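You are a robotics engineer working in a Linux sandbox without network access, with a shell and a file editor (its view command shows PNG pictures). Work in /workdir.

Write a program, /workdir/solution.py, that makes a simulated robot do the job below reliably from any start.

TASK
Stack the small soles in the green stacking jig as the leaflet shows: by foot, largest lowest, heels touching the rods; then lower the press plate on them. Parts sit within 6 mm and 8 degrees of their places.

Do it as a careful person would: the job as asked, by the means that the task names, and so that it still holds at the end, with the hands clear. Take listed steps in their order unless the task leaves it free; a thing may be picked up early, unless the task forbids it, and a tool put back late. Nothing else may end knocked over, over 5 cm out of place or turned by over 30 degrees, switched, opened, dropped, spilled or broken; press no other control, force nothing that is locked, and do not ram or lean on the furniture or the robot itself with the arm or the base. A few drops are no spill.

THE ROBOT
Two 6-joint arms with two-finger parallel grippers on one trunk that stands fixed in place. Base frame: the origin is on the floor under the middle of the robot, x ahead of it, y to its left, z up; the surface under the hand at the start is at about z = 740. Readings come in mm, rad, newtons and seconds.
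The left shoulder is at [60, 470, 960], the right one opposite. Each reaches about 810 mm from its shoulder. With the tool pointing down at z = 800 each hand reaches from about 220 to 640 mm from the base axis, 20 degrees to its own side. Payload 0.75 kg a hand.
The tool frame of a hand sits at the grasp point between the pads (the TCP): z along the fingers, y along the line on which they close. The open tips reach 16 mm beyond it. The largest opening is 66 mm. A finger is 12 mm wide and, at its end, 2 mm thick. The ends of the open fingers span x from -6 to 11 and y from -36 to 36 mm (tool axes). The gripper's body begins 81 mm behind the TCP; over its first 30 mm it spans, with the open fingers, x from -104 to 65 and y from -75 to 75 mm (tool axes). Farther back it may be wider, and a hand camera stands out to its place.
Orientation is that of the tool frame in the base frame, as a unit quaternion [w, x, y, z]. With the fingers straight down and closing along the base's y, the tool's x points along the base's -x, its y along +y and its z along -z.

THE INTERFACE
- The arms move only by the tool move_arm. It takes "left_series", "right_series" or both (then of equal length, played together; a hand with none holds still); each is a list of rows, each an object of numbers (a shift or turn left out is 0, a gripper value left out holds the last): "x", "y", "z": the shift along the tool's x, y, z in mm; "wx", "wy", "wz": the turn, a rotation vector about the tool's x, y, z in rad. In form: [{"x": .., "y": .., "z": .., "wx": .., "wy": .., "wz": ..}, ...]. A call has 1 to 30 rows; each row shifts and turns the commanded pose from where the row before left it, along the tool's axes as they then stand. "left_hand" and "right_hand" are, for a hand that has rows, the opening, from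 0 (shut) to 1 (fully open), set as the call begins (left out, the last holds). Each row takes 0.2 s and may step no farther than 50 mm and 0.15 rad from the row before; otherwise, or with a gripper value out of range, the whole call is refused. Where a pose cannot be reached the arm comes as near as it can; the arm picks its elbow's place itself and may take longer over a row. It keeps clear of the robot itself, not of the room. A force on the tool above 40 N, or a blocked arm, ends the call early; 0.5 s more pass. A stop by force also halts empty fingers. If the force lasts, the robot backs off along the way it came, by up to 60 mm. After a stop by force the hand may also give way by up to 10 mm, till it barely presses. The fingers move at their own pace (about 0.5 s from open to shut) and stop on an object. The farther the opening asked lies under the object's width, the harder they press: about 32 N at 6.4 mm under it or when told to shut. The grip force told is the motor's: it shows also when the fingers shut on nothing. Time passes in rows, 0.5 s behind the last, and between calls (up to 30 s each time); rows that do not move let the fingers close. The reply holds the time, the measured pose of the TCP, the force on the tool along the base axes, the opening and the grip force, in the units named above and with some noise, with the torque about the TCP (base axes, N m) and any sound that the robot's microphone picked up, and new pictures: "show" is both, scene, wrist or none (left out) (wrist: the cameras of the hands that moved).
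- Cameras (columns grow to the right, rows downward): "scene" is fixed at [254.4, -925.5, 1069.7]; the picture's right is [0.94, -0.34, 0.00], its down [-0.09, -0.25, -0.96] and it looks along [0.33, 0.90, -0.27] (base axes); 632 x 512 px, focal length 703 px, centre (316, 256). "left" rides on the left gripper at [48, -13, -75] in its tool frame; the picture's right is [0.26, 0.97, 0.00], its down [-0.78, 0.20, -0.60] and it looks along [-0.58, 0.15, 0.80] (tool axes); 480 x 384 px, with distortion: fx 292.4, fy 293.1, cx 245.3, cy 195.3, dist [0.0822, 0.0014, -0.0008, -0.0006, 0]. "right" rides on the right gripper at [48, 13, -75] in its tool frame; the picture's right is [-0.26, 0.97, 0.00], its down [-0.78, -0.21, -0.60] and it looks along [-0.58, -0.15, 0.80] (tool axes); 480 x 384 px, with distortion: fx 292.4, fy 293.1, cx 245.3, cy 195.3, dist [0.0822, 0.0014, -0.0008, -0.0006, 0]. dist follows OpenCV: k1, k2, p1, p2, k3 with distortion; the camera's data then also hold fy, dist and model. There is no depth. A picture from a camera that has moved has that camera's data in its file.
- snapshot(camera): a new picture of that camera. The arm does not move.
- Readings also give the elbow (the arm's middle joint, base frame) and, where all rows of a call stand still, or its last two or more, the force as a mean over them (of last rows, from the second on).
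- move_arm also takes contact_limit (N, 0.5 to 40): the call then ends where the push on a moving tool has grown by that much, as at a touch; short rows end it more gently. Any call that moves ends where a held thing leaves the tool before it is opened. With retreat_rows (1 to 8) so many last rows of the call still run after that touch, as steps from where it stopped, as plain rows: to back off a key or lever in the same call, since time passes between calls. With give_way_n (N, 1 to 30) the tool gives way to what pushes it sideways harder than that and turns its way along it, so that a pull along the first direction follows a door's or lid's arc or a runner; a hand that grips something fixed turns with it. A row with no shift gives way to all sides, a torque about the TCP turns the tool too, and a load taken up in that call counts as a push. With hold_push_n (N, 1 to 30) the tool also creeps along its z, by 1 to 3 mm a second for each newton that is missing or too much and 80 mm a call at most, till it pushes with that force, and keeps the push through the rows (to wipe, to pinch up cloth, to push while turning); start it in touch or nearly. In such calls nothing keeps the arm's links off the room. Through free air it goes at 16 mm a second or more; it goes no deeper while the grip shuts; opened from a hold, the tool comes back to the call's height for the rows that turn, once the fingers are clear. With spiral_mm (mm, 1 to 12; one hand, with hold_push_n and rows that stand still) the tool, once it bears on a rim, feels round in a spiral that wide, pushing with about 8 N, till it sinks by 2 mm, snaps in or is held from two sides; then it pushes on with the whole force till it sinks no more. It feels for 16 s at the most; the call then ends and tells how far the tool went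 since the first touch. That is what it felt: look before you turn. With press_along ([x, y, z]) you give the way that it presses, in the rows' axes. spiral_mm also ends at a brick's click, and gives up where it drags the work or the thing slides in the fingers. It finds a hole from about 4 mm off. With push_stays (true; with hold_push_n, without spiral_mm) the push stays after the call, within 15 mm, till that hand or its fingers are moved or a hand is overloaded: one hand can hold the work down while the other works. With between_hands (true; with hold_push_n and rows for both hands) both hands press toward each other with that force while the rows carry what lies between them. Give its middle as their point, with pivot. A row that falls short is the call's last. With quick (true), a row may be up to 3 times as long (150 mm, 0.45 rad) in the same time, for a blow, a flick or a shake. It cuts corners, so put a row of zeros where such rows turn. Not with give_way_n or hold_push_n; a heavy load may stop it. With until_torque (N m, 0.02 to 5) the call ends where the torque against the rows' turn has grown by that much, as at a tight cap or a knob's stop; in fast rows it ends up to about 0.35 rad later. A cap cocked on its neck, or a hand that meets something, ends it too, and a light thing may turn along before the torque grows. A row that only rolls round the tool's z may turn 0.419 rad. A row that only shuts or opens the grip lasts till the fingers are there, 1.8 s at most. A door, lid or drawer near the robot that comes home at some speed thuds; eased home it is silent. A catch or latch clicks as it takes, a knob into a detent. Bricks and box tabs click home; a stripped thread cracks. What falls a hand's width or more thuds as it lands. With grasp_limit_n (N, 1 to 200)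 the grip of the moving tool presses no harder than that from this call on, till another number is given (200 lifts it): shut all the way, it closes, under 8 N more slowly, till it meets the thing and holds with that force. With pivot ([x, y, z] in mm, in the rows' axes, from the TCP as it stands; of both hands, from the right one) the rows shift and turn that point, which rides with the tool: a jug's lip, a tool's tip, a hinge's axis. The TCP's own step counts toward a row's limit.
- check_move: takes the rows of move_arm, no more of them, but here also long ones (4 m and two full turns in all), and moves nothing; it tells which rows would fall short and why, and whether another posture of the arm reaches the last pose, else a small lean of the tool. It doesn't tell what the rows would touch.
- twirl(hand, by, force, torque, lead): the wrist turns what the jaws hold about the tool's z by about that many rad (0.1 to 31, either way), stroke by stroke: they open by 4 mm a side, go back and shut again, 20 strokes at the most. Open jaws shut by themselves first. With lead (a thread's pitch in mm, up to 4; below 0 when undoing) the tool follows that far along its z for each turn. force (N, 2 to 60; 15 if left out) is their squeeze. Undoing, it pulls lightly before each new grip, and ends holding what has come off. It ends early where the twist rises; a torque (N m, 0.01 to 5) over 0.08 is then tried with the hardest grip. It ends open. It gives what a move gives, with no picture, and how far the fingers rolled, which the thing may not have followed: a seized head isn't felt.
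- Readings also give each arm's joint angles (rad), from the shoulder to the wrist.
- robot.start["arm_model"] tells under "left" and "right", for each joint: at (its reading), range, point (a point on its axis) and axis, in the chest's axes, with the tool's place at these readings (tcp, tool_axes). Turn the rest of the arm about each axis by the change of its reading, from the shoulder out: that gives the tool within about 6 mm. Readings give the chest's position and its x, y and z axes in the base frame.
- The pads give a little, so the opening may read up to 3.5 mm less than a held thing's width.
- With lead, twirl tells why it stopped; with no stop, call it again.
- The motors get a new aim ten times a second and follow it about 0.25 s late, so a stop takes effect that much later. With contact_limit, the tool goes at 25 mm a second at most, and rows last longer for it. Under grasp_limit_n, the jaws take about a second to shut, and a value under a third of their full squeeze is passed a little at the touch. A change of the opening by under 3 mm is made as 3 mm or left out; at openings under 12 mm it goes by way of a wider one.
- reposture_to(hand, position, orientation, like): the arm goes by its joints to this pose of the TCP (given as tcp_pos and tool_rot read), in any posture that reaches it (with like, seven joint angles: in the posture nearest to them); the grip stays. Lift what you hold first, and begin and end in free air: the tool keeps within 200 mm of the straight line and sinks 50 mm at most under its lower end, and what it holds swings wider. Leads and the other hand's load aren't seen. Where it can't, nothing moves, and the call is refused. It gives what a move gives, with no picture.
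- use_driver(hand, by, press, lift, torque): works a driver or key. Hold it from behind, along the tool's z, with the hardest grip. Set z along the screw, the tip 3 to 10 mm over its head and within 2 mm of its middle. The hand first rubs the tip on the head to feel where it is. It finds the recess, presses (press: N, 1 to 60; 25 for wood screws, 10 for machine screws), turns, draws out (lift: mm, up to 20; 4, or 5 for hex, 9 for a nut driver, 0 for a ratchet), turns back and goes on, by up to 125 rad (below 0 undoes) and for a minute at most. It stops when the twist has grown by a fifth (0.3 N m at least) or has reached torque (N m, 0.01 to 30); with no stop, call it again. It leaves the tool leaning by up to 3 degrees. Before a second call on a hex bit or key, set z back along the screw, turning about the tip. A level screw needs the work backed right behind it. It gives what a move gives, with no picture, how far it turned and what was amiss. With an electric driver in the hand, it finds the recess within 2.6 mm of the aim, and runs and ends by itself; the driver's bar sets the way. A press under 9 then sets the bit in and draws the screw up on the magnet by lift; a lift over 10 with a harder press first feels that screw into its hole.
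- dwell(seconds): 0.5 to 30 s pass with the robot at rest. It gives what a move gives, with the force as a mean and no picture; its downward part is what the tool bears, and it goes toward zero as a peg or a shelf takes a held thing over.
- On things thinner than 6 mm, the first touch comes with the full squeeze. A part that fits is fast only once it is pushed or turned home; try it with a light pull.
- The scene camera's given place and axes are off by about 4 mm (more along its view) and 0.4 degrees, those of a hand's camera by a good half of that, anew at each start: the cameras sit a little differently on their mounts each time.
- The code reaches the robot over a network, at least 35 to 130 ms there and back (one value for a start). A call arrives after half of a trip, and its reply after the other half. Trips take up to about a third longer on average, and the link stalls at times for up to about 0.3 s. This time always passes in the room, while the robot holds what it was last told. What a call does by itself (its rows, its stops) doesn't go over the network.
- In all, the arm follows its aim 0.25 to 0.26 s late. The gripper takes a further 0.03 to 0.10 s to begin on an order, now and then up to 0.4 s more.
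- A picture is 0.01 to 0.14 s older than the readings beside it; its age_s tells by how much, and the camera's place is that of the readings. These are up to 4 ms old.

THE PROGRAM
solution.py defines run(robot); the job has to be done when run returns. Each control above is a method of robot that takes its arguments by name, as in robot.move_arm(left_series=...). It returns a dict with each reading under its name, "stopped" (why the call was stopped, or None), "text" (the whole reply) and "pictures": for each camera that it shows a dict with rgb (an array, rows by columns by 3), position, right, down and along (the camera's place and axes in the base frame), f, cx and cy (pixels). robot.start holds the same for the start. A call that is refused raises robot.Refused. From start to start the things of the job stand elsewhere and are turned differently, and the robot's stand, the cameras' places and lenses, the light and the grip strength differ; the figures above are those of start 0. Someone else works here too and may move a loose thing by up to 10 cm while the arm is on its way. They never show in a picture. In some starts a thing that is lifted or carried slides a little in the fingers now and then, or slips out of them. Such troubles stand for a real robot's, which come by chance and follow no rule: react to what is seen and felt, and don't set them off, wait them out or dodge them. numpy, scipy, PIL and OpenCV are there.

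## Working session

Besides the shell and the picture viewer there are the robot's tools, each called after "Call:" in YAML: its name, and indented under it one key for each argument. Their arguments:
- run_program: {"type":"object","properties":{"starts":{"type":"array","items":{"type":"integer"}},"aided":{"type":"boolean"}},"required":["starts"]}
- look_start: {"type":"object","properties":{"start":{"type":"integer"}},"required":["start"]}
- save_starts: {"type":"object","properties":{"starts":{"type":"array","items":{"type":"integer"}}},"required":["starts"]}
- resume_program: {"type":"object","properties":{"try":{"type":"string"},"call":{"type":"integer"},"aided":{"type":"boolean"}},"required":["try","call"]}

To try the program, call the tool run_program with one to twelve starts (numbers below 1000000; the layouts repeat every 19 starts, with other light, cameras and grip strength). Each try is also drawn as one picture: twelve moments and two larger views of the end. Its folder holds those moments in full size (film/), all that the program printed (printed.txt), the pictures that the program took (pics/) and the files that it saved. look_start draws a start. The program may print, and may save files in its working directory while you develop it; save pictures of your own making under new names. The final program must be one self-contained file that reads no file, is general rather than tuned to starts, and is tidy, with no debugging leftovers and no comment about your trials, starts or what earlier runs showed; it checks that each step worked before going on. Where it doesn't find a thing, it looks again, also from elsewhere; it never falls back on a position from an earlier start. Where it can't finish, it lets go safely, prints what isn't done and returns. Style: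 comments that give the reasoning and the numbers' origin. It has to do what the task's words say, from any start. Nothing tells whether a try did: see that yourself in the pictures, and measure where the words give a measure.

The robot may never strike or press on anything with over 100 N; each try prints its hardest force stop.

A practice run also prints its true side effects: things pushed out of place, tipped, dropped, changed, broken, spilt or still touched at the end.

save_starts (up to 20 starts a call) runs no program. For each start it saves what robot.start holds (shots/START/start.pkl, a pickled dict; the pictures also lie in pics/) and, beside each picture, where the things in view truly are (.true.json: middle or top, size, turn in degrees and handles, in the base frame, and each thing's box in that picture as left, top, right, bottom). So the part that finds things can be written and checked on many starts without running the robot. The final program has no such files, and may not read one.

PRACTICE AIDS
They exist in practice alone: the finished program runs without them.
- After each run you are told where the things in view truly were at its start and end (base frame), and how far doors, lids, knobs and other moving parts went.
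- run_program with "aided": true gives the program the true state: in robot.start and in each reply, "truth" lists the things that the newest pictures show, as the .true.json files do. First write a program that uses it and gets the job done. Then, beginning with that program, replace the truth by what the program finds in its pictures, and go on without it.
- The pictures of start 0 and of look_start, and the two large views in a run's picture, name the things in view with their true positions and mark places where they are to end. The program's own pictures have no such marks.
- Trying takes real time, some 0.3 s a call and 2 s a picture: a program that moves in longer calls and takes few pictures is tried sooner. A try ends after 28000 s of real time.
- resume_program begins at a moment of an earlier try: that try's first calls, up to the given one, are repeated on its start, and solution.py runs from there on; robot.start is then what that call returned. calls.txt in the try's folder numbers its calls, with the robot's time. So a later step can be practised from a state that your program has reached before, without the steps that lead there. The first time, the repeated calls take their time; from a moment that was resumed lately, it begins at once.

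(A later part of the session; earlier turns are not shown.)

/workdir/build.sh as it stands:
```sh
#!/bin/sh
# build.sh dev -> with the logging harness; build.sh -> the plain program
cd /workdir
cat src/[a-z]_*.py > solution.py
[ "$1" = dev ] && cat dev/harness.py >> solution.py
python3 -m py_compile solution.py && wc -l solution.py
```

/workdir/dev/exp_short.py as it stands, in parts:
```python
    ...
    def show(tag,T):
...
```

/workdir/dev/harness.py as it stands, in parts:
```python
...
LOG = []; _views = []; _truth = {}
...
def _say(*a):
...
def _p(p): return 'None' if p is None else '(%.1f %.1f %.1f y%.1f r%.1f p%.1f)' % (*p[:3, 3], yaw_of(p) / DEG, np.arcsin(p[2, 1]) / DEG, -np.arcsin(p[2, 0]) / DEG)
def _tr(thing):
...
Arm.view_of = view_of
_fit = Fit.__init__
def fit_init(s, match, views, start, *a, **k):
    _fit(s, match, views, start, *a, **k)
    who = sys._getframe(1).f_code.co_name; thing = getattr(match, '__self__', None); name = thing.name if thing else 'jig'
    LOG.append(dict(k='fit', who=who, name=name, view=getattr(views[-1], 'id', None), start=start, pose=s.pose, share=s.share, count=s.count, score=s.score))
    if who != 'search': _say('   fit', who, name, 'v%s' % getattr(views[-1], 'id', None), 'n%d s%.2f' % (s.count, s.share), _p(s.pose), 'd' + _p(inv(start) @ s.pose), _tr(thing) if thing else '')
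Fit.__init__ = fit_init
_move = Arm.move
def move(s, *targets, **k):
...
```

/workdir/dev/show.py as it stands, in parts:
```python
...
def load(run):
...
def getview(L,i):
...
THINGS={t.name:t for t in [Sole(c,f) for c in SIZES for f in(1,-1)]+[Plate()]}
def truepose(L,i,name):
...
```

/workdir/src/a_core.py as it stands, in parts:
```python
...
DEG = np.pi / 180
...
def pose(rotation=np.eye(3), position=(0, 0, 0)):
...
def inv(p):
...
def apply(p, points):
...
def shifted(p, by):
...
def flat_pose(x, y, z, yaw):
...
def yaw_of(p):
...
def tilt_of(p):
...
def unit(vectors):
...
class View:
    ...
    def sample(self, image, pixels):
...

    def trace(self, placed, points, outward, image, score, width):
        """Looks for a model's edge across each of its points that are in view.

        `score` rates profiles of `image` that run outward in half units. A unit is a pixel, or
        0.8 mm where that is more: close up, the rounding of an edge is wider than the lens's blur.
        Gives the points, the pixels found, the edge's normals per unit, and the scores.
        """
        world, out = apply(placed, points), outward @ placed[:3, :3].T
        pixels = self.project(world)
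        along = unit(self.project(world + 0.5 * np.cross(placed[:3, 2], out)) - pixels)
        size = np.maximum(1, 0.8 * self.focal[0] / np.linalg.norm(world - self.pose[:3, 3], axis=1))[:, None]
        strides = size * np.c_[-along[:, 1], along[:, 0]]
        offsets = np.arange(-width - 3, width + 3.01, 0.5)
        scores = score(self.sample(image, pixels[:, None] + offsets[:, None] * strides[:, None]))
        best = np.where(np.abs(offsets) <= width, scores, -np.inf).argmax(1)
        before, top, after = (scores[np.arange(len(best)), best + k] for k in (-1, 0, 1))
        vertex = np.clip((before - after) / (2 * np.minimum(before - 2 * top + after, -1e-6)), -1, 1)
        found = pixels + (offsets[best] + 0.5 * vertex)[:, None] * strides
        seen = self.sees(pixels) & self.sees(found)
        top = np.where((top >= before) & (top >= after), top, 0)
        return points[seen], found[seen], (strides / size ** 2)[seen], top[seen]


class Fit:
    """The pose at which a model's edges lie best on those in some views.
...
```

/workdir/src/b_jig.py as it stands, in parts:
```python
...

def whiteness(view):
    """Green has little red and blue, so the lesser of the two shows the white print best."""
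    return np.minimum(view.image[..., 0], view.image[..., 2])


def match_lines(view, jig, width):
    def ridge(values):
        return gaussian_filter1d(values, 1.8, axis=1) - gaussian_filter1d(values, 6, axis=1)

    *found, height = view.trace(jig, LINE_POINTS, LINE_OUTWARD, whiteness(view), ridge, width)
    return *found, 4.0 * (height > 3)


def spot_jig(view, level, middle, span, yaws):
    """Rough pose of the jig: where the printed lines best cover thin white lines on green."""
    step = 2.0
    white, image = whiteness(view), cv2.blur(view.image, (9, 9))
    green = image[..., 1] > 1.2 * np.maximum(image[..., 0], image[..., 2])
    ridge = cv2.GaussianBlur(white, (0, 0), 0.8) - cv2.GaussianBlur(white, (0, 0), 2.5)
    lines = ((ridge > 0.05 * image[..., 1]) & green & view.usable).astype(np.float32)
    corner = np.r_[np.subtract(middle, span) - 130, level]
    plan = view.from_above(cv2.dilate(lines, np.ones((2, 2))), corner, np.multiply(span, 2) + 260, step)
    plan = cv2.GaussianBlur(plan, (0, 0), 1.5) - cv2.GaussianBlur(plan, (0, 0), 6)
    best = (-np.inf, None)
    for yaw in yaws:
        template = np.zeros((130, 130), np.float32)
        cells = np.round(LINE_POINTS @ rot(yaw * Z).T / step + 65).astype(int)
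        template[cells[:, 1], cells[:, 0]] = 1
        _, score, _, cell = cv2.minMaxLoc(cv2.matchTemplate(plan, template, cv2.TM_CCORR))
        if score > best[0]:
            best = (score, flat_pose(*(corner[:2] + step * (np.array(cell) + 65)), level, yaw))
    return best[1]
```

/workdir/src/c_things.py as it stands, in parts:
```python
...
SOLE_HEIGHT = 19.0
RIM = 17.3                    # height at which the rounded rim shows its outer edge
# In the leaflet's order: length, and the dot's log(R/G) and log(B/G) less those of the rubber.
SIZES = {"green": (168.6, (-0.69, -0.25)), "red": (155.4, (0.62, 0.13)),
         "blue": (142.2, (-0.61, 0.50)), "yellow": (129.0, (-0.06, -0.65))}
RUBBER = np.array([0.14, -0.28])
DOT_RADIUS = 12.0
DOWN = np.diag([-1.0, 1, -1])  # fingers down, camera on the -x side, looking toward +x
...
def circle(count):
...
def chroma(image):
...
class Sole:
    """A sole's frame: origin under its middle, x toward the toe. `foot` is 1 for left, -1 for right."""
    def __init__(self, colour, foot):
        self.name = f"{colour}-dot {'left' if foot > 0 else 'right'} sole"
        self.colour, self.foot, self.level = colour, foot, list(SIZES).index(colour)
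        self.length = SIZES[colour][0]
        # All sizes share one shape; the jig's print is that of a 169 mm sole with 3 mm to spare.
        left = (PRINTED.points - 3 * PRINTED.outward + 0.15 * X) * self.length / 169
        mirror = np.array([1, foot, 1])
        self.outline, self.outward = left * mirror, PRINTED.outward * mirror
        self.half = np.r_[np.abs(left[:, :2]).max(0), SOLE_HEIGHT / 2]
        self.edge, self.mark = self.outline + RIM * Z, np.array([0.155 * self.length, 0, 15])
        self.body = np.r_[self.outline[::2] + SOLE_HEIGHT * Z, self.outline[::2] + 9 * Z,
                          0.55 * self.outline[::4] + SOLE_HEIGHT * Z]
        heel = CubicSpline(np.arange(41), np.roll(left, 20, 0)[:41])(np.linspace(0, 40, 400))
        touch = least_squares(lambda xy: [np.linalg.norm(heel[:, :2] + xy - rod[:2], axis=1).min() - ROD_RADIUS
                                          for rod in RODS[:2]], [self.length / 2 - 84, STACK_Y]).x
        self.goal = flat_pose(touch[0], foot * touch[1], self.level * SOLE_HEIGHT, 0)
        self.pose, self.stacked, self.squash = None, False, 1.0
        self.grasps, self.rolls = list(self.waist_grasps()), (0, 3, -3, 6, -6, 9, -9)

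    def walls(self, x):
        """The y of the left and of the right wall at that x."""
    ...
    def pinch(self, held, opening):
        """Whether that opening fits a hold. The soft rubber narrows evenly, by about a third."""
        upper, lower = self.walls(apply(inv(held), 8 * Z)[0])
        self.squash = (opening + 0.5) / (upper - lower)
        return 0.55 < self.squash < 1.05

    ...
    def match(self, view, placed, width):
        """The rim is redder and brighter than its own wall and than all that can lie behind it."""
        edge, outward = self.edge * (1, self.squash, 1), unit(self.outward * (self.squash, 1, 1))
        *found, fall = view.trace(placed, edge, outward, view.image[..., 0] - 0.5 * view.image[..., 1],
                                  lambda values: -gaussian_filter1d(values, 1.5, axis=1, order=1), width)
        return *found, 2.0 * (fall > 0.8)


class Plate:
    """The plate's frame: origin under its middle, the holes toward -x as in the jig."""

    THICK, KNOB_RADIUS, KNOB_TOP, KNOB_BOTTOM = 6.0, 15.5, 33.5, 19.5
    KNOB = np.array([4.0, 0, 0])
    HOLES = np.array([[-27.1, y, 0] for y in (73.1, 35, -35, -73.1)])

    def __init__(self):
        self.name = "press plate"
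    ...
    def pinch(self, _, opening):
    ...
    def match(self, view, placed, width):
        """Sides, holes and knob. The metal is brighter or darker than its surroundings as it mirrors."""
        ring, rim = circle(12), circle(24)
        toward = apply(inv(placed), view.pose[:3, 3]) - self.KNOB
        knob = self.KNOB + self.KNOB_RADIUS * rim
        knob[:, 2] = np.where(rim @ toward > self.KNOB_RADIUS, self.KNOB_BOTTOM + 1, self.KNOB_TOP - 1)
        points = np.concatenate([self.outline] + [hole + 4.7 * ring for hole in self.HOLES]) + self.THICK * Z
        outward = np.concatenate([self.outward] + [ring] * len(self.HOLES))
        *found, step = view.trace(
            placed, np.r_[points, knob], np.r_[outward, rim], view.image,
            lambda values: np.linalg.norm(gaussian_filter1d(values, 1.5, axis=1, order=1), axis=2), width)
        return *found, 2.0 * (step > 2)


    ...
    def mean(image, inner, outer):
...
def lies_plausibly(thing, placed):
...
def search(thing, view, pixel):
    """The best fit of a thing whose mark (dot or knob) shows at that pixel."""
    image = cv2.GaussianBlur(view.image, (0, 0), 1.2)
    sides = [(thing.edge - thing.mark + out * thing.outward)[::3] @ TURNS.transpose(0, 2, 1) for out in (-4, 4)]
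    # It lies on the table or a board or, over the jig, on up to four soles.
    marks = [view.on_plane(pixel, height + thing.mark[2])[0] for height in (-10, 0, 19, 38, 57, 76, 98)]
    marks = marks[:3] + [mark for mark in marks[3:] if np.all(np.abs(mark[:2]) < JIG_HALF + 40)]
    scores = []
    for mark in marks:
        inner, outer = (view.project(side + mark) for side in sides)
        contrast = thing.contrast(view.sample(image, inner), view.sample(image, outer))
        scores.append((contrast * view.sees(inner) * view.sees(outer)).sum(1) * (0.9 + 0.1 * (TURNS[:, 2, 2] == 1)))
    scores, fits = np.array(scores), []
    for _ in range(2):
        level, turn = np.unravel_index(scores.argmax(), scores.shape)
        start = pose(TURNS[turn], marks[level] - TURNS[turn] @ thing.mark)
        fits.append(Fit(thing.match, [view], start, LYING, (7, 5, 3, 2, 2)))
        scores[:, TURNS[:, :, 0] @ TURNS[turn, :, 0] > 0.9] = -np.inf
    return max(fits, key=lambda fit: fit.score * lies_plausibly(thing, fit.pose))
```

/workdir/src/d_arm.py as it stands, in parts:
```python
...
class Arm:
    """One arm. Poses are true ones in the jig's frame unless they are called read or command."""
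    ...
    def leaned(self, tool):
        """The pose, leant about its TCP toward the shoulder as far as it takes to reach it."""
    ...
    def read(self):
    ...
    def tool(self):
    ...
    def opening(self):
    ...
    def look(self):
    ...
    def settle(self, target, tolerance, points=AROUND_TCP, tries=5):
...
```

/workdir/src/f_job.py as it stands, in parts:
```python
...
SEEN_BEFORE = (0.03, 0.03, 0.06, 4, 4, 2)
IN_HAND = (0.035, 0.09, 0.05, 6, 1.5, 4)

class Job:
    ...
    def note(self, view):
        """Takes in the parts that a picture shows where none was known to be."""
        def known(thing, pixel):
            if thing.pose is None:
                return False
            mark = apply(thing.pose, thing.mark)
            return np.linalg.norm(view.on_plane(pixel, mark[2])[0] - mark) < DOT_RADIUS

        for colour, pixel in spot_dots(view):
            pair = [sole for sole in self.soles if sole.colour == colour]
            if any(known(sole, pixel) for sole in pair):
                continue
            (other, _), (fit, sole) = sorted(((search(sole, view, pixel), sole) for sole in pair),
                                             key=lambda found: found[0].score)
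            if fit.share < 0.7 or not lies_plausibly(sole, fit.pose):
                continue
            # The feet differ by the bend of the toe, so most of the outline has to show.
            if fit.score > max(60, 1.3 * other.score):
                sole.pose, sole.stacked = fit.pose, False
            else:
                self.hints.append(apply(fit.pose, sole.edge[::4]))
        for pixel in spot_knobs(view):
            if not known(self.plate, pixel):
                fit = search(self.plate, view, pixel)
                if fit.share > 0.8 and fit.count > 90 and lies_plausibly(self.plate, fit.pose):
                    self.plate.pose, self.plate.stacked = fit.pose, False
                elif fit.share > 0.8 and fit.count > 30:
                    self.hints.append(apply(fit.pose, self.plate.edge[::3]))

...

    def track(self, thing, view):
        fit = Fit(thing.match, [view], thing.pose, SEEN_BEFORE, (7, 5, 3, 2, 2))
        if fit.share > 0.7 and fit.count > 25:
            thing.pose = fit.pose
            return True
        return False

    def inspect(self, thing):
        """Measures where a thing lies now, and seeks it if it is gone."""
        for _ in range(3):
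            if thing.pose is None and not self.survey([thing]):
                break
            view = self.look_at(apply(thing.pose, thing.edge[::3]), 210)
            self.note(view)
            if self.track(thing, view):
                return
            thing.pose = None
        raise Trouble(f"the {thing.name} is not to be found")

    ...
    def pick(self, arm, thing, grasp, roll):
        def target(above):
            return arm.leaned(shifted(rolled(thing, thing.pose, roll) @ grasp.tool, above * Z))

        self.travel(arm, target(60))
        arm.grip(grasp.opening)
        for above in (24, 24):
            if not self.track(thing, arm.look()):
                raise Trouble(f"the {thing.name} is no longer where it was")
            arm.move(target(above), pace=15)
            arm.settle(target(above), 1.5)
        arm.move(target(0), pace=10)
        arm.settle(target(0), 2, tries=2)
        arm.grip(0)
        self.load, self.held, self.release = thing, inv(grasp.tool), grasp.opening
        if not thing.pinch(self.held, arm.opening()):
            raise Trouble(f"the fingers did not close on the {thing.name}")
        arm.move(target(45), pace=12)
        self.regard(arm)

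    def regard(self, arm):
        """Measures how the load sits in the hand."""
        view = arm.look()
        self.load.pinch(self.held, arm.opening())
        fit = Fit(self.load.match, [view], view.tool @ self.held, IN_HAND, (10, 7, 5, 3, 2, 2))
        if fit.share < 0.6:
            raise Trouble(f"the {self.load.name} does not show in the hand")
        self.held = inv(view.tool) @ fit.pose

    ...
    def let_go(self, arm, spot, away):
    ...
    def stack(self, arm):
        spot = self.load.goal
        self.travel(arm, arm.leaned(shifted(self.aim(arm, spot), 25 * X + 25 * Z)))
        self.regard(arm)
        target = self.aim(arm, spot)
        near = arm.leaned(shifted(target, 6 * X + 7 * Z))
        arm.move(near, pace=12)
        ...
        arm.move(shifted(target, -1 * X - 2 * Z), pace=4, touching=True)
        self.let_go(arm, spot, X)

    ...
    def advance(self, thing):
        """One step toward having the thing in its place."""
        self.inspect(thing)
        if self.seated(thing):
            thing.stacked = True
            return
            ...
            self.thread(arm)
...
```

```bash
cd /workdir && python3 - <<'EOF'
p='src/c_things.py'; s=open(p).read()
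s=s.replace('''RIM = 17.3                    # height at which the rounded rim shows its outer edge
''','''RIM = 18.3                    # height at which the rounded rim shows its outer edge
''')
s=s.replace("self.edge, self.mark = self.outline + RIM * Z, np.array([0.155 * self.length, 0, 15])",
"self.edge = self.outline - 0.25 * self.outward + RIM * Z\n        self.mark = np.array([0.154 * self.length, 0, 16.4])")
a=s.index('        """The rim is redder'); b=s.index('class Plate')
s=s[:a]+'''        """Rim and dot. The rim is redder and brighter than its own wall and than all that can lie behind it."""
        def edges(points, outward, feature, least):
            *found, fall = view.trace(placed, points * (1, self.squash, 1), unit(outward * (self.squash, 1, 1)), width,
                                      lambda rgb: -gaussian_filter1d(feature(rgb), 1.5, axis=1, order=1))
            return *found, 2.0 * (fall > least)

        ring, tint = circle(20), unit(np.array(SIZES[self.colour][1]))
        rim = edges(self.edge, self.outward, lambda rgb: rgb @ (1, -0.5, 0), 0.8)
        dot = edges(self.mark + DOT_RADIUS * ring, ring, lambda rgb: chroma(rgb) @ tint, 0.03)
        return [np.concatenate(both) for both in zip(rim, dot)]


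'''+s[b:]
s=s.replace("DOT_RADIUS = 12.0","DOT_RADIUS = 12.15")
s=s.replace('''            placed, np.r_[points, knob], np.r_[outward, rim], view.image,
            lambda values: np.linalg.norm(gaussian_filter1d(values, 1.5, axis=1, order=1), axis=2), width)''',
'''            placed, np.r_[points, knob], np.r_[outward, rim], width,
            lambda rgb: np.linalg.norm(gaussian_filter1d(rgb, 1.5, axis=1, order=1), axis=2))''')
open(p,'w').write(s)
p='src/a_core.py'; s=open(p).read()
s=s.replace("def trace(self, placed, points, outward, image, score, width):","def trace(self, placed, points, outward, width, score):")
s=s.replace("`score` rates profiles of `image` that run","`score` rates colour profiles that run")
s=s.replace("scores = score(self.sample(image, pixels","scores = score(self.sample(self.image, pixels")
open(p,'w').write(s)
p='src/b_jig.py'; s=open(p).read()
s=s.replace('''def whiteness(view):''','''def whiteness(rgb):''').replace("np.minimum(view.image[..., 0], view.image[..., 2])","np.minimum(rgb[..., 0], rgb[..., 2])")
s=s.replace('''    def ridge(values):
        return gaussian_filter1d(values, 1.8, axis=1) - gaussian_filter1d(values, 6, axis=1)''','''    def ridge(rgb):
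        return gaussian_filter1d(whiteness(rgb), 1.8, axis=1) - gaussian_filter1d(whiteness(rgb), 6, axis=1)''')
s=s.replace("LINE_OUTWARD, whiteness(view), ridge, width)","LINE_OUTWARD, width, ridge)").replace("white, image = whiteness(view),","white, image = whiteness(view.image),")
open(p,'w').write(s)
EOF
cat > dev/chain.py <<'EOF'
exec(open('/workdir/dev/show.py').read().split("if __name__")[0])
def refit(thing, view, start, spread):
    near, wide = (Fit(thing.match, [view], start, spread, widths) for widths in ((2.5,2,2), (8,5,3,2,2)))
    return wide if wide.score > 1.15*near.score else near
def chain(L,S1,S2,S3,verbose=False):
    E={}; cur={}; lastmv=None; held=None; prev=None; k=0
    for e in L['log']:
        if e['k']=='move':
            if not(e['who']=='pick' and lastmv is not None and e['target'][2,3]>lastmv['target'][2,3]+35): grip=e['tool']
            lastmv=e
        if e['k']!='fit' or e['who'] not in('track','regard'): continue
        t=THINGS[e['name']]; i=e['view']; v=getview(L,i); T=truepose(L,i,t.name); t.squash=1
        far=np.linalg.norm(v.pose[:3,3]-e['pose'][:3,3])>190 and e['who']=='track' and v.tool[2,3]-e['pose'][2,3]>95
        if far: f=refit(t,v,e['pose'],S1); kind='far'; k=0
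        elif e['who']=='track': f=refit(t,v,cur[t.name],S2); k+=1; kind='hov%d'%k; held=None
        else:
            kind='hand2'
            if held is None: held=inv(grip)@cur[t.name]; kind='hand1'; held[1,3]-=apply(held,np.array([apply(inv(held),8*Z)[0],np.mean(t.walls(apply(inv(held),8*Z)[0])),10]))[1]
            t.pinch(held,v.opening)
            if kind=='hand1' and T is not None: E.setdefault('prior',[]).append(np.r_[apply(inv(T),apply(v.tool@held,9.5*Z))-9.5*Z,yaw_of(inv(T)@v.tool@held)/DEG,0])
            f=refit(t,v,v.tool@held,S3); held=inv(v.tool)@f.pose
        cur[t.name]=f.pose
        if T is None: continue
        d=np.r_[apply(inv(T),apply(f.pose,9.5*Z))-9.5*Z,yaw_of(inv(T)@f.pose)/DEG,tilt_of(f.pose)/DEG-L['views'][i]['truth'][t.name]['tilt']]; E.setdefault(kind,[]).append(d)
        if verbose: print(i,kind,t.name,d,f.count,round(f.share,2))
    for kd,d in E.items(): d=np.array(d); print('  ',kd,len(d),'mean',d.mean(0),'sd',d.std(0),'max',abs(d).max(0))
if __name__=='__main__':
    L=load(sys.argv[1])
    for S2,S3 in [((.03,.03,.06,4,4,2),(.035,.09,.05,6,1.5,4)),((.003,.003,.05,3,3,.2),(.01,.01,.05,3,1.5,.3))]:
        print(S2,S3); chain(L,(.03,.03,.06,4,4,2),S2,S3)
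EOF
python3 dev/chain.py 014_start8
```

```text
(0.03, 0.03, 0.06, 4, 4, 2) (0.035, 0.09, 0.05, 6, 1.5, 4)
   far 35 mean [-0.51 -0.06 -0.01  0.01  1.5 ] sd [0.52 0.59 0.85 0.28 1.65] max [1.7  1.97 2.72 0.6  8.38]
   hov1 32 mean [-0.78 -0.34 -0.08 -0.01  1.34] sd [0.68 0.35 0.69 0.31 1.36] max [2.7  0.9  2.2  0.78 6.19]
   hov2 31 mean [-0.88 -0.45 -0.1   0.04  0.94] sd [0.72 0.34 0.67 0.27 0.99] max [2.63 1.16 2.05 0.64 4.07]
   prior 31 mean [-1.15 -0.9  -0.13 -1.26  0.  ] sd [1.32 0.6  0.99 1.86 0.  ] max [4.91 2.16 2.69 5.58 0.  ]
   hand1 31 mean [-1.44 -0.64 -1.82  0.34  0.55] sd [0.73 0.45 0.66 0.47 0.77] max [3.86 1.51 3.31 1.79 3.36]
   hand2 31 mean [-1.54 -0.72 -2.28  0.19 -0.15] sd [0.54 0.8  0.59 0.4  0.8 ] max [2.88 1.95 3.7  0.92 3.11]
(0.003, 0.003, 0.05, 3, 3, 0.2) (0.01, 0.01, 0.05, 3, 1.5, 0.3)
   far 35 mean [-0.51 -0.06 -0.01  0.01  1.5 ] sd [0.52 0.59 0.85 0.28 1.65] max [1.7  1.97 2.72 0.6  8.38]
   hov1 32 mean [-0.59 -0.36 -0.04 -0.01  1.57] sd [0.75 0.34 0.81 0.3  1.7 ] max [2.55 0.9  2.55 0.71 8.36]
   hov2 31 mean [-0.44 -0.49 -0.04  0.02  1.52] sd [1.19 0.34 0.77 0.3  1.72] max [3.32 1.16 2.45 0.71 8.35]
   prior 31 mean [-0.72 -0.92 -0.09 -1.28  0.  ] sd [1.68 0.61 1.08 1.89 0.  ] max [4.56 2.17 3.48 5.63 0.  ]
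   hand1 31 mean [-0.44 -0.46 -0.25  0.47  0.82] sd [1.76 0.48 1.08 0.52 1.43] max [5.99 1.44 3.41 1.91 6.5 ]
   hand2 31 mean [-0.5  -0.35 -0.48  0.47 -0.32] sd [1.62 0.73 1.1  0.5  1.06] max [5.9  1.82 3.43 1.52 5.21]
```

```bash
cd /workdir && cat > /tmp/a.py <<'EOF'
exec(open('/workdir/dev/chain.py').read().split("if __name__=='__main__':\n    L=load(sys.argv[1])\n    for")[0])
L=load('014_start8')
op=Sole.pinch
for off in (-.3,-.6):
    Sole.pinch=lambda s,h,o:op(s,h,o+off); print(off)
    chain(L,(.03,.03,.06,4,4,2),(.03,.03,.06,4,4,2),(.035,.09,.05,6,1.5,4))
for e in L['log']:
    if e['k']=='fit' and e['who']=='track' and tilt_of(e['pose'])>5*DEG: print(e['view'],e['name'],tilt_of(e['pose'])/DEG)
EOF
python3 /tmp/a.py; grep -v "      mv" runs/014_start8/trace.txt | tail -32 | cut -c1-170
```

```text
-0.3
   far 35 mean [-0.51 -0.06 -0.01  0.01  1.5 ] sd [0.52 0.59 0.85 0.28 1.65] max [1.7  1.97 2.72 0.6  8.38]
   hov1 32 mean [-0.78 -0.34 -0.08 -0.01  1.34] sd [0.68 0.35 0.69 0.31 1.36] max [2.7  0.9  2.2  0.78 6.19]
   hov2 31 mean [-0.88 -0.45 -0.1   0.04  0.94] sd [0.72 0.34 0.67 0.27 0.99] max [2.63 1.16 2.05 0.64 4.07]
   prior 31 mean [-1.15 -0.9  -0.13 -1.26  0.  ] sd [1.32 0.6  0.99 1.86 0.  ] max [4.91 2.16 2.69 5.58 0.  ]
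   hand1 31 mean [-1.26 -0.6  -1.19  0.35  0.25] sd [0.72 0.45 0.66 0.44 0.75] max [3.65 1.42 2.43 1.67 3.08]
   hand2 31 mean [-1.37 -0.66 -1.64  0.24 -0.13] sd [0.53 0.76 0.59 0.38 0.71] max [2.7  1.85 3.13 0.84 2.93]
-0.6
   far 35 mean [-0.51 -0.06 -0.01  0.01  1.5 ] sd [0.52 0.59 0.85 0.28 1.65] max [1.7  1.97 2.72 0.6  8.38]
   hov1 32 mean [-0.78 -0.34 -0.08 -0.01  1.34] sd [0.68 0.35 0.69 0.31 1.36] max [2.7  0.9  2.2  0.78 6.19]
   hov2 31 mean [-0.88 -0.45 -0.1   0.04  0.94] sd [0.72 0.34 0.67 0.27 0.99] max [2.63 1.16 2.05 0.64 4.07]
   prior 31 mean [-1.15 -0.9  -0.13 -1.26  0.  ] sd [1.32 0.6  0.99 1.86 0.  ] max [4.91 2.16 2.69 5.58 0.  ]
   hand1 31 mean [-1.08 -0.55 -0.54  0.38 -0.01] sd [0.72 0.46 0.66 0.42 0.75] max [3.44 1.33 1.84 1.55 2.88]
   hand2 31 mean [-1.2  -0.6  -0.99  0.28 -0.03] sd [0.51 0.72 0.6  0.36 0.7 ] max [2.53 1.72 2.52 0.9  2.81]
43 red-dot left sole 5.998593827649343
79 red-dot left sole 5.106657707574958
129 red-dot right sole 7.992169863652989
130 red-dot right sole 7.160283295515524
131 red-dot right sole 5.446834091713441
174 red-dot right sole 6.2866104111632195
175 red-dot right sole 6.313724442645263
685   976    fit track red-dot right sole v155 n59 s0.83 (2.6 -53.5 18.9 y-4.5 r1.2 p1.1) d(0.9 0.2 0.8 y0.0 r0.1 p-0.1) true(2 -53 18.5 y-5 t0)
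687   978    fit track red-dot right sole v156 n72 s0.97 (2.0 -53.7 19.3 y-4.3 r0.9 p0.1) d(-0.6 -0.2 0.4 y0.2 r-0.3 p-0.9) true(2 -53 18.5 y-5 t0)
696   988    fit regard red-dot right sole v157 n51 s0.96 (-4.5 -52.5 54.7 y-2.6 r1.3 p0.7) d(-4.6 -0.3 -2.9 y1.6 r0.1 p-0.0) true(0 -52 56.5 y-3 t1)
698   990    fit regard red-dot right sole v158 n54 s0.98 (16.5 -52.9 59.9 y2.4 r-0.7 p-7.5) d(-3.3 2.2 5.9 y2.5 r-0.1 p-7.0) true(24 -54 56.5 y-1 t1)
706  1002    fit track red-dot right sole v159 n107 s0.89 (2.3 -53.5 18.1 y-4.1 r1.5 p0.8) d(11.1 0.0 -0.9 y-4.1 r1.5 p0.8) true(3 -53 18.5 y-4 t0)
706  1002 PLAN red-dot right sole left F x-20 lean0/0 roll0 goal
709  1006    fit track red-dot right sole v160 n59 s0.84 (3.2 -53.5 19.2 y-4.0 r1.4 p1.2) d(0.9 0.1 1.2 y0.1 r-0.1 p0.3) true(3 -53 18.5 y-4 t0)
711  1008    fit track red-dot right sole v161 n69 s0.96 (2.4 -53.3 18.3 y-3.9 r1.2 p0.3) d(-0.8 0.1 -0.9 y0.1 r-0.3 p-0.9) true(3 -53 18.5 y-4 t0)
718  1016    fit regard red-dot right sole v162 n54 s0.98 (-2.2 -50.1 49.4 y1.4 r1.7 p1.2) d(-3.2 0.2 -3.8 y5.3 r-0.6 p0.4) true(3 -49 52.5 y1 t2)
720  1019    fit regard red-dot right sole v163 n52 s0.98 (14.7 -54.8 57.3 y1.8 r-1.0 p-6.6) d(-2.7 1.9 5.3 y2.0 r-0.3 p-6.3) true(22 -56 55.5 y-1 t1)
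727  1029    fit track red-dot right sole v164 n103 s0.86 (3.4 -52.1 18.8 y-4.0 r2.8 p0.2) d(0.0 -0.0 -0.0 y0.0 r0.0 p-0.1) true(4 -53 18.5 y-4 t0)
727  1029 PLAN red-dot right sole left F x-20 lean0/0 roll0 goal
730  1034    fit track red-dot right sole v165 n52 s0.76 (6.0 -52.6 21.8 y-3.0 r2.3 p1.7) d(2.6 -0.2 3.0 y0.9 r-0.5 p1.5) true(4 -53 18.5 y-4 t0)
732  1035    fit track red-dot right sole v166 n72 s0.99 (5.2 -52.5 19.9 y-3.6 r2.5 p0.6) d(-0.8 -0.0 -1.9 y-0.6 r0.1 p-1.1) true(4 -53 18.5 y-4 t0)
741  1045    fit regard red-dot right sole v167 n56 s1.00 (0.0 -50.9 48.7 y0.1 r2.8 p0.9) d(-4.1 -0.1 -5.7 y3.5 r-0.1 p-0.1) true(5 -51 51.5 y0 t2)
743  1048    fit regard red-dot right sole v168 n55 s0.98 (15.9 -53.9 59.2 y1.9 r-1.1 p-6.8) d(-2.8 1.9 5.5 y2.2 r-0.4 p-6.6) true(23 -55 56.5 y-1 t2)
752  1060    fit track red-dot right sole v169 n109 s0.91 (1.1 -52.7 18.1 y-3.9 r1.0 p0.8) d(9.9 0.8 -0.9 y-3.9 r1.0 p0.8) true(2 -52 18.5 y-4 t0)
752  1060 PLAN red-dot right sole left F x-20 lean0/0 roll0 goal
755  1065    fit track red-dot right sole v170 n58 s0.82 (2.1 -52.7 19.1 y-3.8 r1.2 p0.5) d(0.9 0.1 1.0 y0.1 r0.2 p-0.3) true(2 -52 18.5 y-4 t0)
757  1066    fit track red-dot right sole v171 n73 s1.00 (2.0 -53.0 19.1 y-3.8 r1.1 p0.4) d(-0.0 -0.3 0.1 y0.0 r-0.1 p-0.1) true(2 -52 18.5 y-4 t0)
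762  1072    fit regard red-dot right sole v172 n51 s0.98 (-5.9 -51.2 48.8 y-3.4 r2.1 p1.1) d(-4.9 -0.4 -3.8 y0.5 r0.2 p0.2) true(-2 -51 50.5 y-4 t2)
764  1075    fit regard red-dot right sole v173 n52 s0.95 (13.2 -54.0 59.5 y3.3 r-0.7 p-8.7) d(-6.3 2.4 5.6 y3.0 r-0.1 p-8.6) true(23 -55 56.5 y0 t1)
772  1087    fit track red-dot right sole v174 n101 s0.84 (4.3 -52.6 21.7 y-4.4 r6.3 p0.3) d(-0.0 0.0 0.0 y0.0 r0.1 p-0.1) true(6 -54 18.5 y-4 t0)
772  1087 PLAN red-dot right sole left F x-20 lean0/0 roll0 goal
775  1091    fit track red-dot right sole v175 n54 s0.77 (9.2 -54.0 22.9 y-3.2 r5.7 p2.7) d(5.0 -0.8 1.4 y1.0 r-0.6 p2.5) true(6 -54 18.5 y-4 t0)
777  1093    fit track red-dot right sole v176 n71 s0.97 (7.8 -54.0 21.0 y-3.8 r4.8 p0.7) d(-1.2 -0.3 -1.9 y-0.4 r-0.9 p-2.0) true(6 -54 18.5 y-4 t0)
784  1101    fit regard red-dot right sole v177 n49 s0.94 (0.6 -52.0 51.3 y-5.0 r5.3 p1.9) d(-5.1 -0.8 -5.2 y-1.1 r0.2 p0.3) true(4 -52 54.5 y-5 t1)
786  1104    fit regard red-dot right sole v178 n52 s0.91 (10.9 -53.4 59.1 y3.3 r-1.6 p-9.6) d(-8.2 2.3 4.9 y3.2 r-0.9 p-9.3) true(22 -55 57.5 y0 t6)
794  1116    fit track red-dot right sole v179 n106 s0.88 (7.0 -52.6 19.8 y-5.5 r4.8 p-0.8) d(0.3 -0.6 -1.1 y0.2 r-1.0 p-0.4) true(8 -54 18.5 y-6 t0)
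794  1116 PLAN red-dot right sole left F x-20 lean0/0 roll0 goal
797  1120    fit track red-dot right sole v180 n45 s0.62 (8.5 -53.3 20.9 y-5.1 r4.3 p1.8) d(1.5 -0.5 1.2 y0.2 r-0.5 p2.6) true(8 -54 18.5 y-6 t0)
797  1120 TROUBLE the red-dot right sole is no longer where it was
```

```bash
cd /workdir && python3 - <<'EOF'
p='src/c_things.py'; s=open(p).read()
s=s.replace("self.squash = (opening + 0.5) / (upper - lower)","self.squash = opening / (upper - lower)")
s+='''

def refit(thing, view, start, spread):
    """Near the expected pose by preference: in a stack the edges of the sole below lie only a
    few mm off and are often the stronger ones."""
    near, wide = (Fit(thing.match, [view], start, spread, widths) for widths in ((2.5, 2, 2), (9, 6, 3, 2, 2)))
    return wide if wide.score > 1.15 * near.score else near


def levelled(thing, view, fit):
    """Most things lie level, and one picture tells a tilt poorly, so a level pose is preferred."""
    top = apply(fit.pose, thing.mark[2] * Z)
    start = flat_pose(*top - thing.mark[2] * Z, yaw_of(fit.pose))
    level = refit(thing, view, start, (1e-3, 1e-3, 0.06, 4, 4, 3))
    return level if level.score > 0.9 * fit.score else fit
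'''
s=s.replace("    return max(fits, key=lambda fit: fit.score * lies_plausibly(thing, fit.pose))","    return levelled(thing, view, max(fits, key=lambda fit: fit.score * lies_plausibly(thing, fit.pose)))")
open(p,'w').write(s)
p='src/f_job.py'; s=open(p).read()
s=s.replace("if fit.score > max(60, 1.3 * other.score):","if fit.score > max(70, other.score + 20):")
a=s.index("    def track("); b=s.index("    def inspect(")
s=s[:a]+'''    def track(self, thing, view, close):
        fit = refit(thing, view, thing.pose, CLOSE_UP if close else SEEN_BEFORE)
        if not close:
            fit = levelled(thing, view, fit)
        if fit.share > 0.7 and fit.count > 25:
            thing.pose = fit.pose
            return True
        return False

'''+s[b:]
s=s.replace("if self.track(thing, view):","if self.track(thing, view, close=False):").replace("self.track(thing, arm.look())","self.track(thing, arm.look(), close=True)")
s=s.replace("IN_HAND = (","CLOSE_UP = (0.008, 0.008, 0.06, 4, 4, 0.5)\nIN_HAND = (")
s=s.replace("fit = Fit(self.load.match, [view], view.tool @ self.held, IN_HAND, (10, 7, 5, 3, 2, 2))","fit = refit(self.load, view, view.tool @ self.held, IN_HAND)")
a=s.index("        near = arm.leaned(shifted(target, 6 * X"); b=s.index("        self.let_go(arm, spot, X)")
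s=s[:a]+'''        near = arm.leaned(shifted(target, -3 * X + 7 * Z))
        arm.move(near, pace=10)
        arm.settle(near, 1.5)
        arm.move(shifted(target, -3 * X - 1 * Z), pace=4, touching=True)
        arm.look()
'''+s[b:]
s=s.replace('''        self.inspect(thing)
        if self.seated''','''        self.inspect(thing)
        thing.tries = getattr(thing, "tries", 0) + 1
        if thing.tries > 3 or self.seated''')
open(p,'w').write(s)
p='dev/harness.py'; s=open(p).read()
s=s.replace('''    who = sys._getframe(1).f_code.co_name; thing''','''    who = sys._getframe(1).f_code.co_name; thing''')
a=s.index("_fit = Fit.__init__"); b=s.index("_move = Arm.move")
s=s[:a]+'''def _logfit(who, thing, view, start, f):
    name = thing.name if thing else 'jig'
    LOG.append(dict(k='fit', who=who, name=name, view=getattr(view, 'id', None), start=start, pose=f.pose, share=f.share, count=f.count, score=f.score))
    if who != 'search' or f.share > .6: _say('   fit', who, name, 'v%s' % getattr(view, 'id', None), 'n%d s%.2f sc%.0f' % (f.count, f.share, f.score), _p(f.pose), 'd' + _p(inv(start) @ f.pose), _tr(thing) if thing else '')
_fit = Fit.__init__
def fit_init(s, match, views, start, *a, **k):
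    _fit(s, match, views, start, *a, **k)
    if match is match_lines: _logfit(sys._getframe(1).f_code.co_name, None, views[-1], start, s)
Fit.__init__ = fit_init
_refit, _levelled, _search = refit, levelled, search
def refit(thing, view, start, *a):
    f = _refit(thing, view, start, *a); who = sys._getframe(1).f_code.co_name
    if who != 'levelled': _logfit(who, thing, view, start, f)
    return f
def levelled(thing, view, fit):
    f = _levelled(thing, view, fit); who = sys._getframe(1).f_code.co_name
    if who != 'search' and f is not fit: _logfit('level', thing, view, fit.pose, f)
    return f
def search(thing, view, *a):
    f = _search(thing, view, *a); _logfit('search', thing, view, f.pose, f); return f
_play = Arm.play
def play(s, commands, **k):
    before = s.read()
    try: _play(s, commands, **k)
    finally: LOG.append(dict(k='play', n=SPY.n, side=s.side, before=before, commands=np.array(commands), read=s.read(), options=k, opening=s.opening(), force=s.reply[s.side + '_force'], heading=s.heading.copy()))
Arm.play = play
'''+s[b:]
open(p,'w').write(s)
EOF
./build.sh dev
```

```text
1262 solution.py
```

Call:
run_program:
  starts: [8,1]
  aided: true

```text
start 8: the program ran to its end; ended at 618 s after 344 calls; force stops 0; side effects: none; picture: runs/015_start8/film.png
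truly, at the start (base frame, mm): red-dot right sole middle [415.0, 542.0, 758.0], turned 86.0 degrees; yellow-dot left sole middle [489.0, 419.0, 758.0], turned 111.0 degrees; green-dot right sole middle [452.0, 322.0, 758.0], turned -92.0 degrees; blue-dot left sole middle [348.0, 420.0, 758.0], turned -4.0 degrees; green-dot left sole middle [462.0, -87.0, 758.0], turned -83.0 degrees; yellow-dot right sole middle [487.0, -172.0, 758.0], turned -80.0 degrees; red-dot left sole middle [483.0, -264.0, 758.0], turned -88.0 degrees; blue-dot right sole middle [280.0, 370.0, 758.0], turned 179.0 degrees; press plate middle [318.0, -187.0, 773.0], turned -85.0 degrees; press plate board middle [417.0, -179.0, 748.0], turned -85.0 degrees; stacking jig middle [440.0, 120.0, 796.0], turned -90.0 degrees; sole board middle [400.0, 410.0, 744.0], turned -90.0 degrees; stacking leaflet middle [705.0, 136.0, 873.0], turned -88.0 degrees
truly, at the end (base frame, mm): red-dot right sole middle [431.0, 66.0, 782.0], turned -90.0 degrees; yellow-dot left sole middle [414.0, 173.0, 820.0], turned -91.0 degrees; green-dot right sole middle [438.0, 67.0, 763.0], turned -90.0 degrees; blue-dot left sole middle [423.0, 172.0, 801.0], turned -92.0 degrees; green-dot left sole middle [438.0, 172.0, 763.0], turned -91.0 degrees; yellow-dot right sole middle [416.0, 65.0, 820.0], turned -91.0 degrees; red-dot left sole middle [432.0, 172.0, 782.0], turned -91.0 degrees; blue-dot right sole middle [424.0, 66.0, 801.0], turned -91.0 degrees; press plate middle [385.0, 120.0, 847.0], turned -90.0 degrees; sole board middle [400.0, 410.0, 744.0], turned -90.0 degrees; press plate board middle [417.0, -179.0, 748.0], turned -85.0 degrees; stacking jig middle [440.0, 120.0, 796.0], turned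 -90.0 degrees
calls 344 sim 618 real 268

start 1: the program ran to its end; ended at 221 s after 126 calls; force stops 0; side effects: stack r26 is still touched; picture: runs/015_start1/film.png
truly, at the start (base frame, mm): red-dot right sole middle [517.0, 395.0, 758.0], turned -87.0 degrees; yellow-dot left sole middle [530.0, 305.0, 758.0], turned -94.0 degrees; green-dot right sole middle [512.0, 217.0, 758.0], turned -92.0 degrees; blue-dot left sole middle [408.0, 315.0, 758.0], turned -4.0 degrees; green-dot left sole middle [425.0, -194.0, 758.0], turned 82.0 degrees; yellow-dot right sole middle [523.0, -280.0, 758.0], turned -76.0 degrees; red-dot left sole middle [525.0, -371.0, 758.0], turned -84.0 degrees; blue-dot right sole middle [340.0, 264.0, 758.0], turned 179.0 degrees; press plate middle [320.0, -385.0, 767.0], turned 97.0 degrees; stacking jig middle [490.0, 20.0, 796.0], turned -90.0 degrees; sole board middle [460.0, 305.0, 744.0], turned -90.0 degrees; press plate board middle [454.0, -291.0, 748.0], turned -81.0 degrees
truly, at the end (base frame, mm): red-dot right sole middle [517.0, 396.0, 758.0], turned -87.0 degrees; yellow-dot left sole middle [530.0, 305.0, 758.0], turned -94.0 degrees; green-dot right sole middle [518.0, 218.0, 793.0], turned -90.0 degrees; blue-dot left sole middle [408.0, 315.0, 758.0], turned -4.0 degrees; green-dot left sole middle [491.0, 72.0, 763.0], turned -89.0 degrees; yellow-dot right sole middle [523.0, -280.0, 758.0], turned -76.0 degrees; red-dot left sole middle [525.0, -371.0, 758.0], turned -84.0 degrees; blue-dot right sole middle [340.0, 264.0, 758.0], turned 179.0 degrees; press plate middle [320.0, -385.0, 767.0], turned 97.0 degrees; sole board middle [460.0, 305.0, 744.0], turned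 -90.0 degrees; stacking jig middle [490.0, 20.0, 796.0], turned -90.0 degrees; stacking leaflet middle [758.0, -19.0, 873.0], turned -95.0 degrees; press plate board middle [454.0, -291.0, 748.0], turned -81.0 degrees
Traceback (most recent call last):
  File "solution.py", line 1259, in run
    try: _run(SPY)
         ~~~~^^^^^
  File "solution.py", line 1179, in run
    Job(robot).work()
    ~~~~~~~~~~~~~~~^^
  File "solution.py", line 1173, in work
    self.advance(todo[0])
    ~~~~~~~~~~~~^^^^^^^^^
  File "solution.py", line 1156, in advance
    self.pick(arm, thing, grasp, roll)
    ~~~~~~~~~^^^^^^^^^^^^^^^^^^^^^^^^^
  File "solution.py", line 1083, in pick
    self.regard(arm)
    ~~~~~~~~~~~^^^^^
  File "solution.py", line 1091, in regard
    raise Trouble(f"the {self.load.name} does not show in the hand")
<run_path>.Trouble: the green-dot right sole does not show in the hand

calls 126 sim 221 real 101
```

```bash
cd /workdir; tail -42 runs/015_start8/trace.txt | cut -c1-175; echo; tail -16 runs/015_start1/trace.txt | cut -c1-175; python3 dev/show.py 015_start1 $(grep regard runs/015_start1/trace.txt | tail -3 | grep -o " v[0-9]*" | tr -d 'v')
```

```text
296   533       mv r travel [-28. -56. 106.] miss [-0.   0.2  0.8] [-0.4 -0.6 -0. ] F [-3.9, -7.7, -0.1] o 26.5 st594
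297   533    fit regard yellow-dot right sole v84 n45 s0.85 sc33 (-0.6 -51.0 85.3 y2.0 r9.9 p1.7) d(-0.5 0.2 -1.9 y1.0 r-0.4 p3.5) true(0 -52 84.5 y2 t10)
298   535       mv r stack [-56. -55.  87.] miss [ 4.4  4.  10.7] [ 0.9 -0.9  0.2] F [1.2, 2.8, 1.0] o 26.5 st589
299   536       mv r settle [-56. -55.  87.] miss [ 0.5 -0.7  0.4] [ 0.1  0.2 -0.3] F [0.7, 0.9, 0.7] o 26.5 st589
300   537       mv r stack [-56. -55.  79.] miss [ 3.  -3.3 -1.3] [-0.7 -0.3 -0.1] F [-1.6, -1.9, 3.7] o 26.5 st588
303   541       mv r let_go [-48. -59. 129.] miss [ -0.3  -3.4 -14.7] [-1.4  0.6 -0.1] F [4.7, 10.4, -0.7] o 56.6 st594
305   546       mv r travel [-18. -73. 193.] miss [ 1.7 -1.3 -0.5] [-0.3  0.1 -0.2] F [4.0, 5.8, -0.2] o 65.9 st542
306   546    fit track yellow-dot right sole v86 n127 s0.94 sc93 (-25.0 -55.2 56.1 y-1.0 r0.4 p1.1) d(-0.2 -1.7 -0.9 y-1.0 r0.4 p1.1) true(-24 -55 56.5 y-1 t0)
306   546    fit level yellow-dot right sole v86 n127 s0.94 sc87 (-24.9 -55.4 56.3 y-1.2 r-0.0 p0.0) d(0.1 -0.2 0.3 y-0.3 r-0.4 p-1.1) true(-24 -55 56.5 y-1 t0)
307   549       mv r travel [-119. -322.  130.] miss [3.5 1.1 6.5] [ 1.1 -0.6  0.4] F [-0.4, 0.4, 1.7] o 65.9 st361
308   549    fit track press plate v87 n124 s1.00 sc103 (-122.9 -307.4 1.3 y4.9 r0.0 p-0.0) d(-0.5 -0.1 -0.3 y0.0 r0.0 p-0.0) true(-122 -307 2.0 y5 t0)
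308   549    fit level press plate v87 n124 s1.00 sc103 (-122.9 -307.4 1.3 y4.9 r0.0 p-0.0) d(-0.0 0.0 0.0 y0.0 r-0.0 p0.0) true(-122 -307 2.0 y5 t0)
308   549 PLAN press plate right F x6 lean10/34 roll0 goal
311   565       mv r travel [-119. -307.   88.] miss [-1.5  0.4 -0.8] [ 0.4 -0.1 -0. ] F [1.3, 0.5, 2.0] o 65.9 st307
313   567    fit track press plate v88 n121 s1.00 sc92 (-122.5 -307.7 1.3 y4.9 r-0.1 p0.1) d(0.4 -0.3 0.0 y-0.0 r-0.1 p0.1) true(-122 -307 2.0 y5 t0)
314   569       mv r pick [-118. -307.   52.] miss [-1.2  0.4  0.5] [0.1 0.  0. ] F [1.0, 1.3, 1.3] o 47.0 st304
315   569    fit track press plate v89 n106 s1.00 sc72 (-122.6 -307.9 1.2 y4.8 r-0.1 p0.1) d(-0.1 -0.2 -0.1 y-0.1 r-0.0 p0.1) true(-122 -307 2.0 y5 t0)
316   570       mv r pick [-119. -308.   52.] miss [-2.1 -0.9 -2.1] [-0.3  0.4  0. ] F [-2.6, -2.2, 1.0] o 47.0 st304
317   571       mv r settle [-119. -308.   52.] miss [-0.7 -0.  -1.1] [ 0.   0.1 -0.1] F [0.8, 0.2, -1.4] o 47.0 st304
318   573       mv r pick [-119. -308.   28.] miss [1.  0.7 0.4] [-0.2 -0.1  0.3] F [-2.6, -1.8, 1.7] o 47.0 st305
320   578       mv r pick [-119. -308.   73.] miss [-0.2 -1.8 -2.1] [ 0.1  0.4 -0.1] F [2.6, 1.8, -4.6] o 29.3 st306
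321   578    fit regard press plate v90 n68 s0.97 sc39 (-123.8 -310.5 43.7 y4.3 r0.2 p0.9) d(-0.5 -0.4 -0.8 y-0.3 r0.3 p0.4) true(-123 -310 45.0 y4 t0)
322   582       mv r travel [-50.   1. 150.] miss [-0.1 -1.3 -5.2] [-1.  -0.   0.3] F [-5.0, -7.4, -3.2] o 29.3 st584
323   582    fit regard press plate v91 n67 s0.96 sc35 (-55.0 -2.4 117.6 y0.3 r-0.8 p0.1) d(-0.0 0.0 -0.2 y0.0 r0.2 p0.1) true(-55 -2 119.0 y0 t1)
324   584       mv r thread [-51.   1. 131.] miss [ 1.6 -0.2  3.1] [-0.1 -0.2 -0.1] F [0.2, 0.8, -1.2] o 29.3 st581
325   584    fit regard press plate v92 n68 s0.97 sc36 (-53.4 -0.6 106.3 y-0.2 r-0.2 p-0.3) d(0.0 -0.0 0.1 y0.0 r0.0 p-0.1) true(-53 0 108.0 y0 t1)
326   585       mv r settle [-50.   1. 130.] miss [1.7 0.1 0.6] [-0.1 -0.3 -0.3] F [0.9, 1.9, -0.5] o 29.3 st581
327   586       mv r settle [-50.   1. 130.] miss [-1.5 -0.3 -3.1] [-0.1  0.4  0.2] F [2.0, 2.0, -2.6] o 29.3 st581
328   587       mv r settle [-50.   1. 130.] miss [-1.5 -0.8 -5.3] [-0.1  0.4  0.2] F [-2.2, -3.6, -4.2] o 29.3 st581
329   588       mv r settle [-50.   1. 130.] miss [ 0.6 -1.  -3.3] [-0.3 -0.1 -0.2] F [0.7, 2.1, -3.5] o 29.3 st581
330   589       mv r settle [-50.   1. 130.] miss [ 0.3 -0.7 -2.8] [-0.3 -0.2 -0.1] F [1.1, 0.6, -4.0] o 29.3 st581
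331   590       mv r settle [-50.   1. 130.] miss [-0.7 -0.1 -2.3] [-0.2  0.1 -0.1] F [-1.2, -0.7, -3.9] o 29.3 st581
332   591       mv r settle [-50.   1. 130.] miss [-0.1  0.9  2.3] [0.1 0.1 0. ] F [-1.5, -1.2, -3.5] o 29.3 st581
333   592       mv r settle [-50.   1. 130.] miss [0.2 1.  0.8] [ 0.3  0.1 -0.1] F [4.8, 7.4, -2.2] o 29.3 st581
334   594       mv r thread [-50.   1. 117.] miss [0.5 1.5 9. ] [ 0.5 -0.6  0. ] F [0.8, 0.6, -0.2] o 29.3 st580
336   596       mv r thread [-50.   1. 101.] miss [ 2.   2.2 18.4] [ 1.4 -0.  -0.6] F [-2.4, -4.6, 7.4] o 28.8 st578
339   600       mv r let_go [-48.   2. 172.] miss [-0.   0.8 -1.2] [-0.1 -0.   0.5] F [0.0, 0.1, -2.9] o 46.8 st589
341   607       mv r park [-157. -546.  266.] miss [-3.7 -0.  -0.3] [ 2.4 -1.3 -0.4] F [3.2, 0.6, 0.9] o 46.8 st349
342   611       mv l travel [-78. -29. 200.] miss [ 0.6 -0.1 -3.9] [ 0.5  0.4 -0.2] F [-0.4, -0.3, 1.3] o 65.9 st443
343   611    fit track press plate v95 n139 s0.94 sc111 (-55.7 0.8 75.1 y-0.4 r0.2 p0.1) d(-0.9 0.8 -0.9 y-0.4 r0.2 p0.1) true(-55 0 76.0 y0 t0)
343   611    fit level press plate v95 n139 s0.94 sc107 (-55.7 0.8 75.1 y-0.4 r0.0 p0.0) d(-0.0 0.0 0.1 y-0.0 r-0.2 p-0.1) true(-55 0 76.0 y0 t0)
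344   618       mv l park [-153.  294.  266.] miss [-2.4 -0.5  0.3] [-0.7 -0.4  0.3] F [2.3, -0.6, 0.4] o 65.9 st354

112   205       mv l let_go [-19.  53.  84.] miss [-2.5  0.3 -3.4] [ 0.  -0.3 -0. ] F [-0.5, -0.5, -2.8] o 66.1 st569
113   208       mv l travel [ 19.  63. 138.] miss [ 1.2 -0.   2.4] [-0.  -0.1  0.3] F [5.0, -5.8, -0.6] o 66.1 st520
114   208    fit track green-dot left sole v41 n138 s0.99 sc106 (0.9 52.8 -1.0 y0.7 r0.7 p0.1) d(2.2 -0.7 -1.0 y0.7 r0.7 p0.1) true(1 52 -0.5 y1 t0)
114   208    fit level green-dot left sole v41 n138 s0.99 sc104 (0.8 52.6 -1.2 y0.8 r0.0 p0.0) d(-0.0 -0.2 -0.1 y0.0 r-0.7 p-0.1) true(1 52 -0.5 y1 t0)
115   210       mv l travel [ 41. 218. 132.] miss [1.9 1.1 0.9] [-1.   0.1  0.1] F [3.0, -1.7, -0.3] o 66.1 st452
116   210    fit track green-dot right sole v42 n140 s1.00 sc122 (22.1 198.2 -5.9 y-1.7 r1.3 p-0.3) d(-0.5 1.7 -0.6 y0.2 r1.3 p-0.4) true(22 197 -5.5 y-2 t0)
116   210 PLAN green-dot right sole left F x-7 lean20/0 roll0 goal
117   212       mv l travel [ 10. 197.  76.] miss [-0.1 -2.6  8.1] [ 0.1 -0.6  0. ] F [-0.1, -1.3, 0.5] o 66.1 st448
119   214    fit track green-dot right sole v43 n112 s1.00 sc91 (22.4 197.4 -5.9 y-1.8 r1.3 p-0.2) d(0.2 -0.8 -0.0 y-0.1 r-0.0 p0.2) true(22 197 -5.5 y-2 t0)
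120   215       mv l pick [ 10. 197.  40.] miss [ 0.5 -1.   1.8] [-0.1 -0.2 -0.1] F [0.6, -0.8, 1.7] o 66.1 st446
121   215    fit track green-dot right sole v44 n105 s1.00 sc81 (22.4 197.4 -5.4 y-1.7 r1.2 p0.0) d(0.0 -0.0 0.5 y0.0 r-0.1 p0.2) true(22 197 -5.5 y-2 t0)
122   216       mv l pick [ 10. 197.  41.] miss [ 0.   0.3 -1.3] [-0.2  0.1 -0.1] F [-1.2, 1.2, 1.6] o 66.1 st447
123   218       mv l pick [ 10. 197.  17.] miss [1.1 1.1 0.7] [ 0.  -0.1  0.3] F [-0.7, 0.3, 2.2] o 66.1 st446
125   221       mv l pick [ 10. 197.  62.] miss [-3.8  1.1 -9.6] [ 0.4  0.8 -0.3] F [0.0, 0.3, -2.8] o 36.8 st448
126   221    fit regard green-dot right sole v45 n37 s0.58 sc24 (26.1 198.7 30.8 y-1.5 r1.3 p5.4) d(7.7 0.6 1.0 y0.4 r-0.1 p4.6) true(28 198 29.5 y0 t1)
126   221 TROUBLE the green-dot right sole does not show in the hand
```

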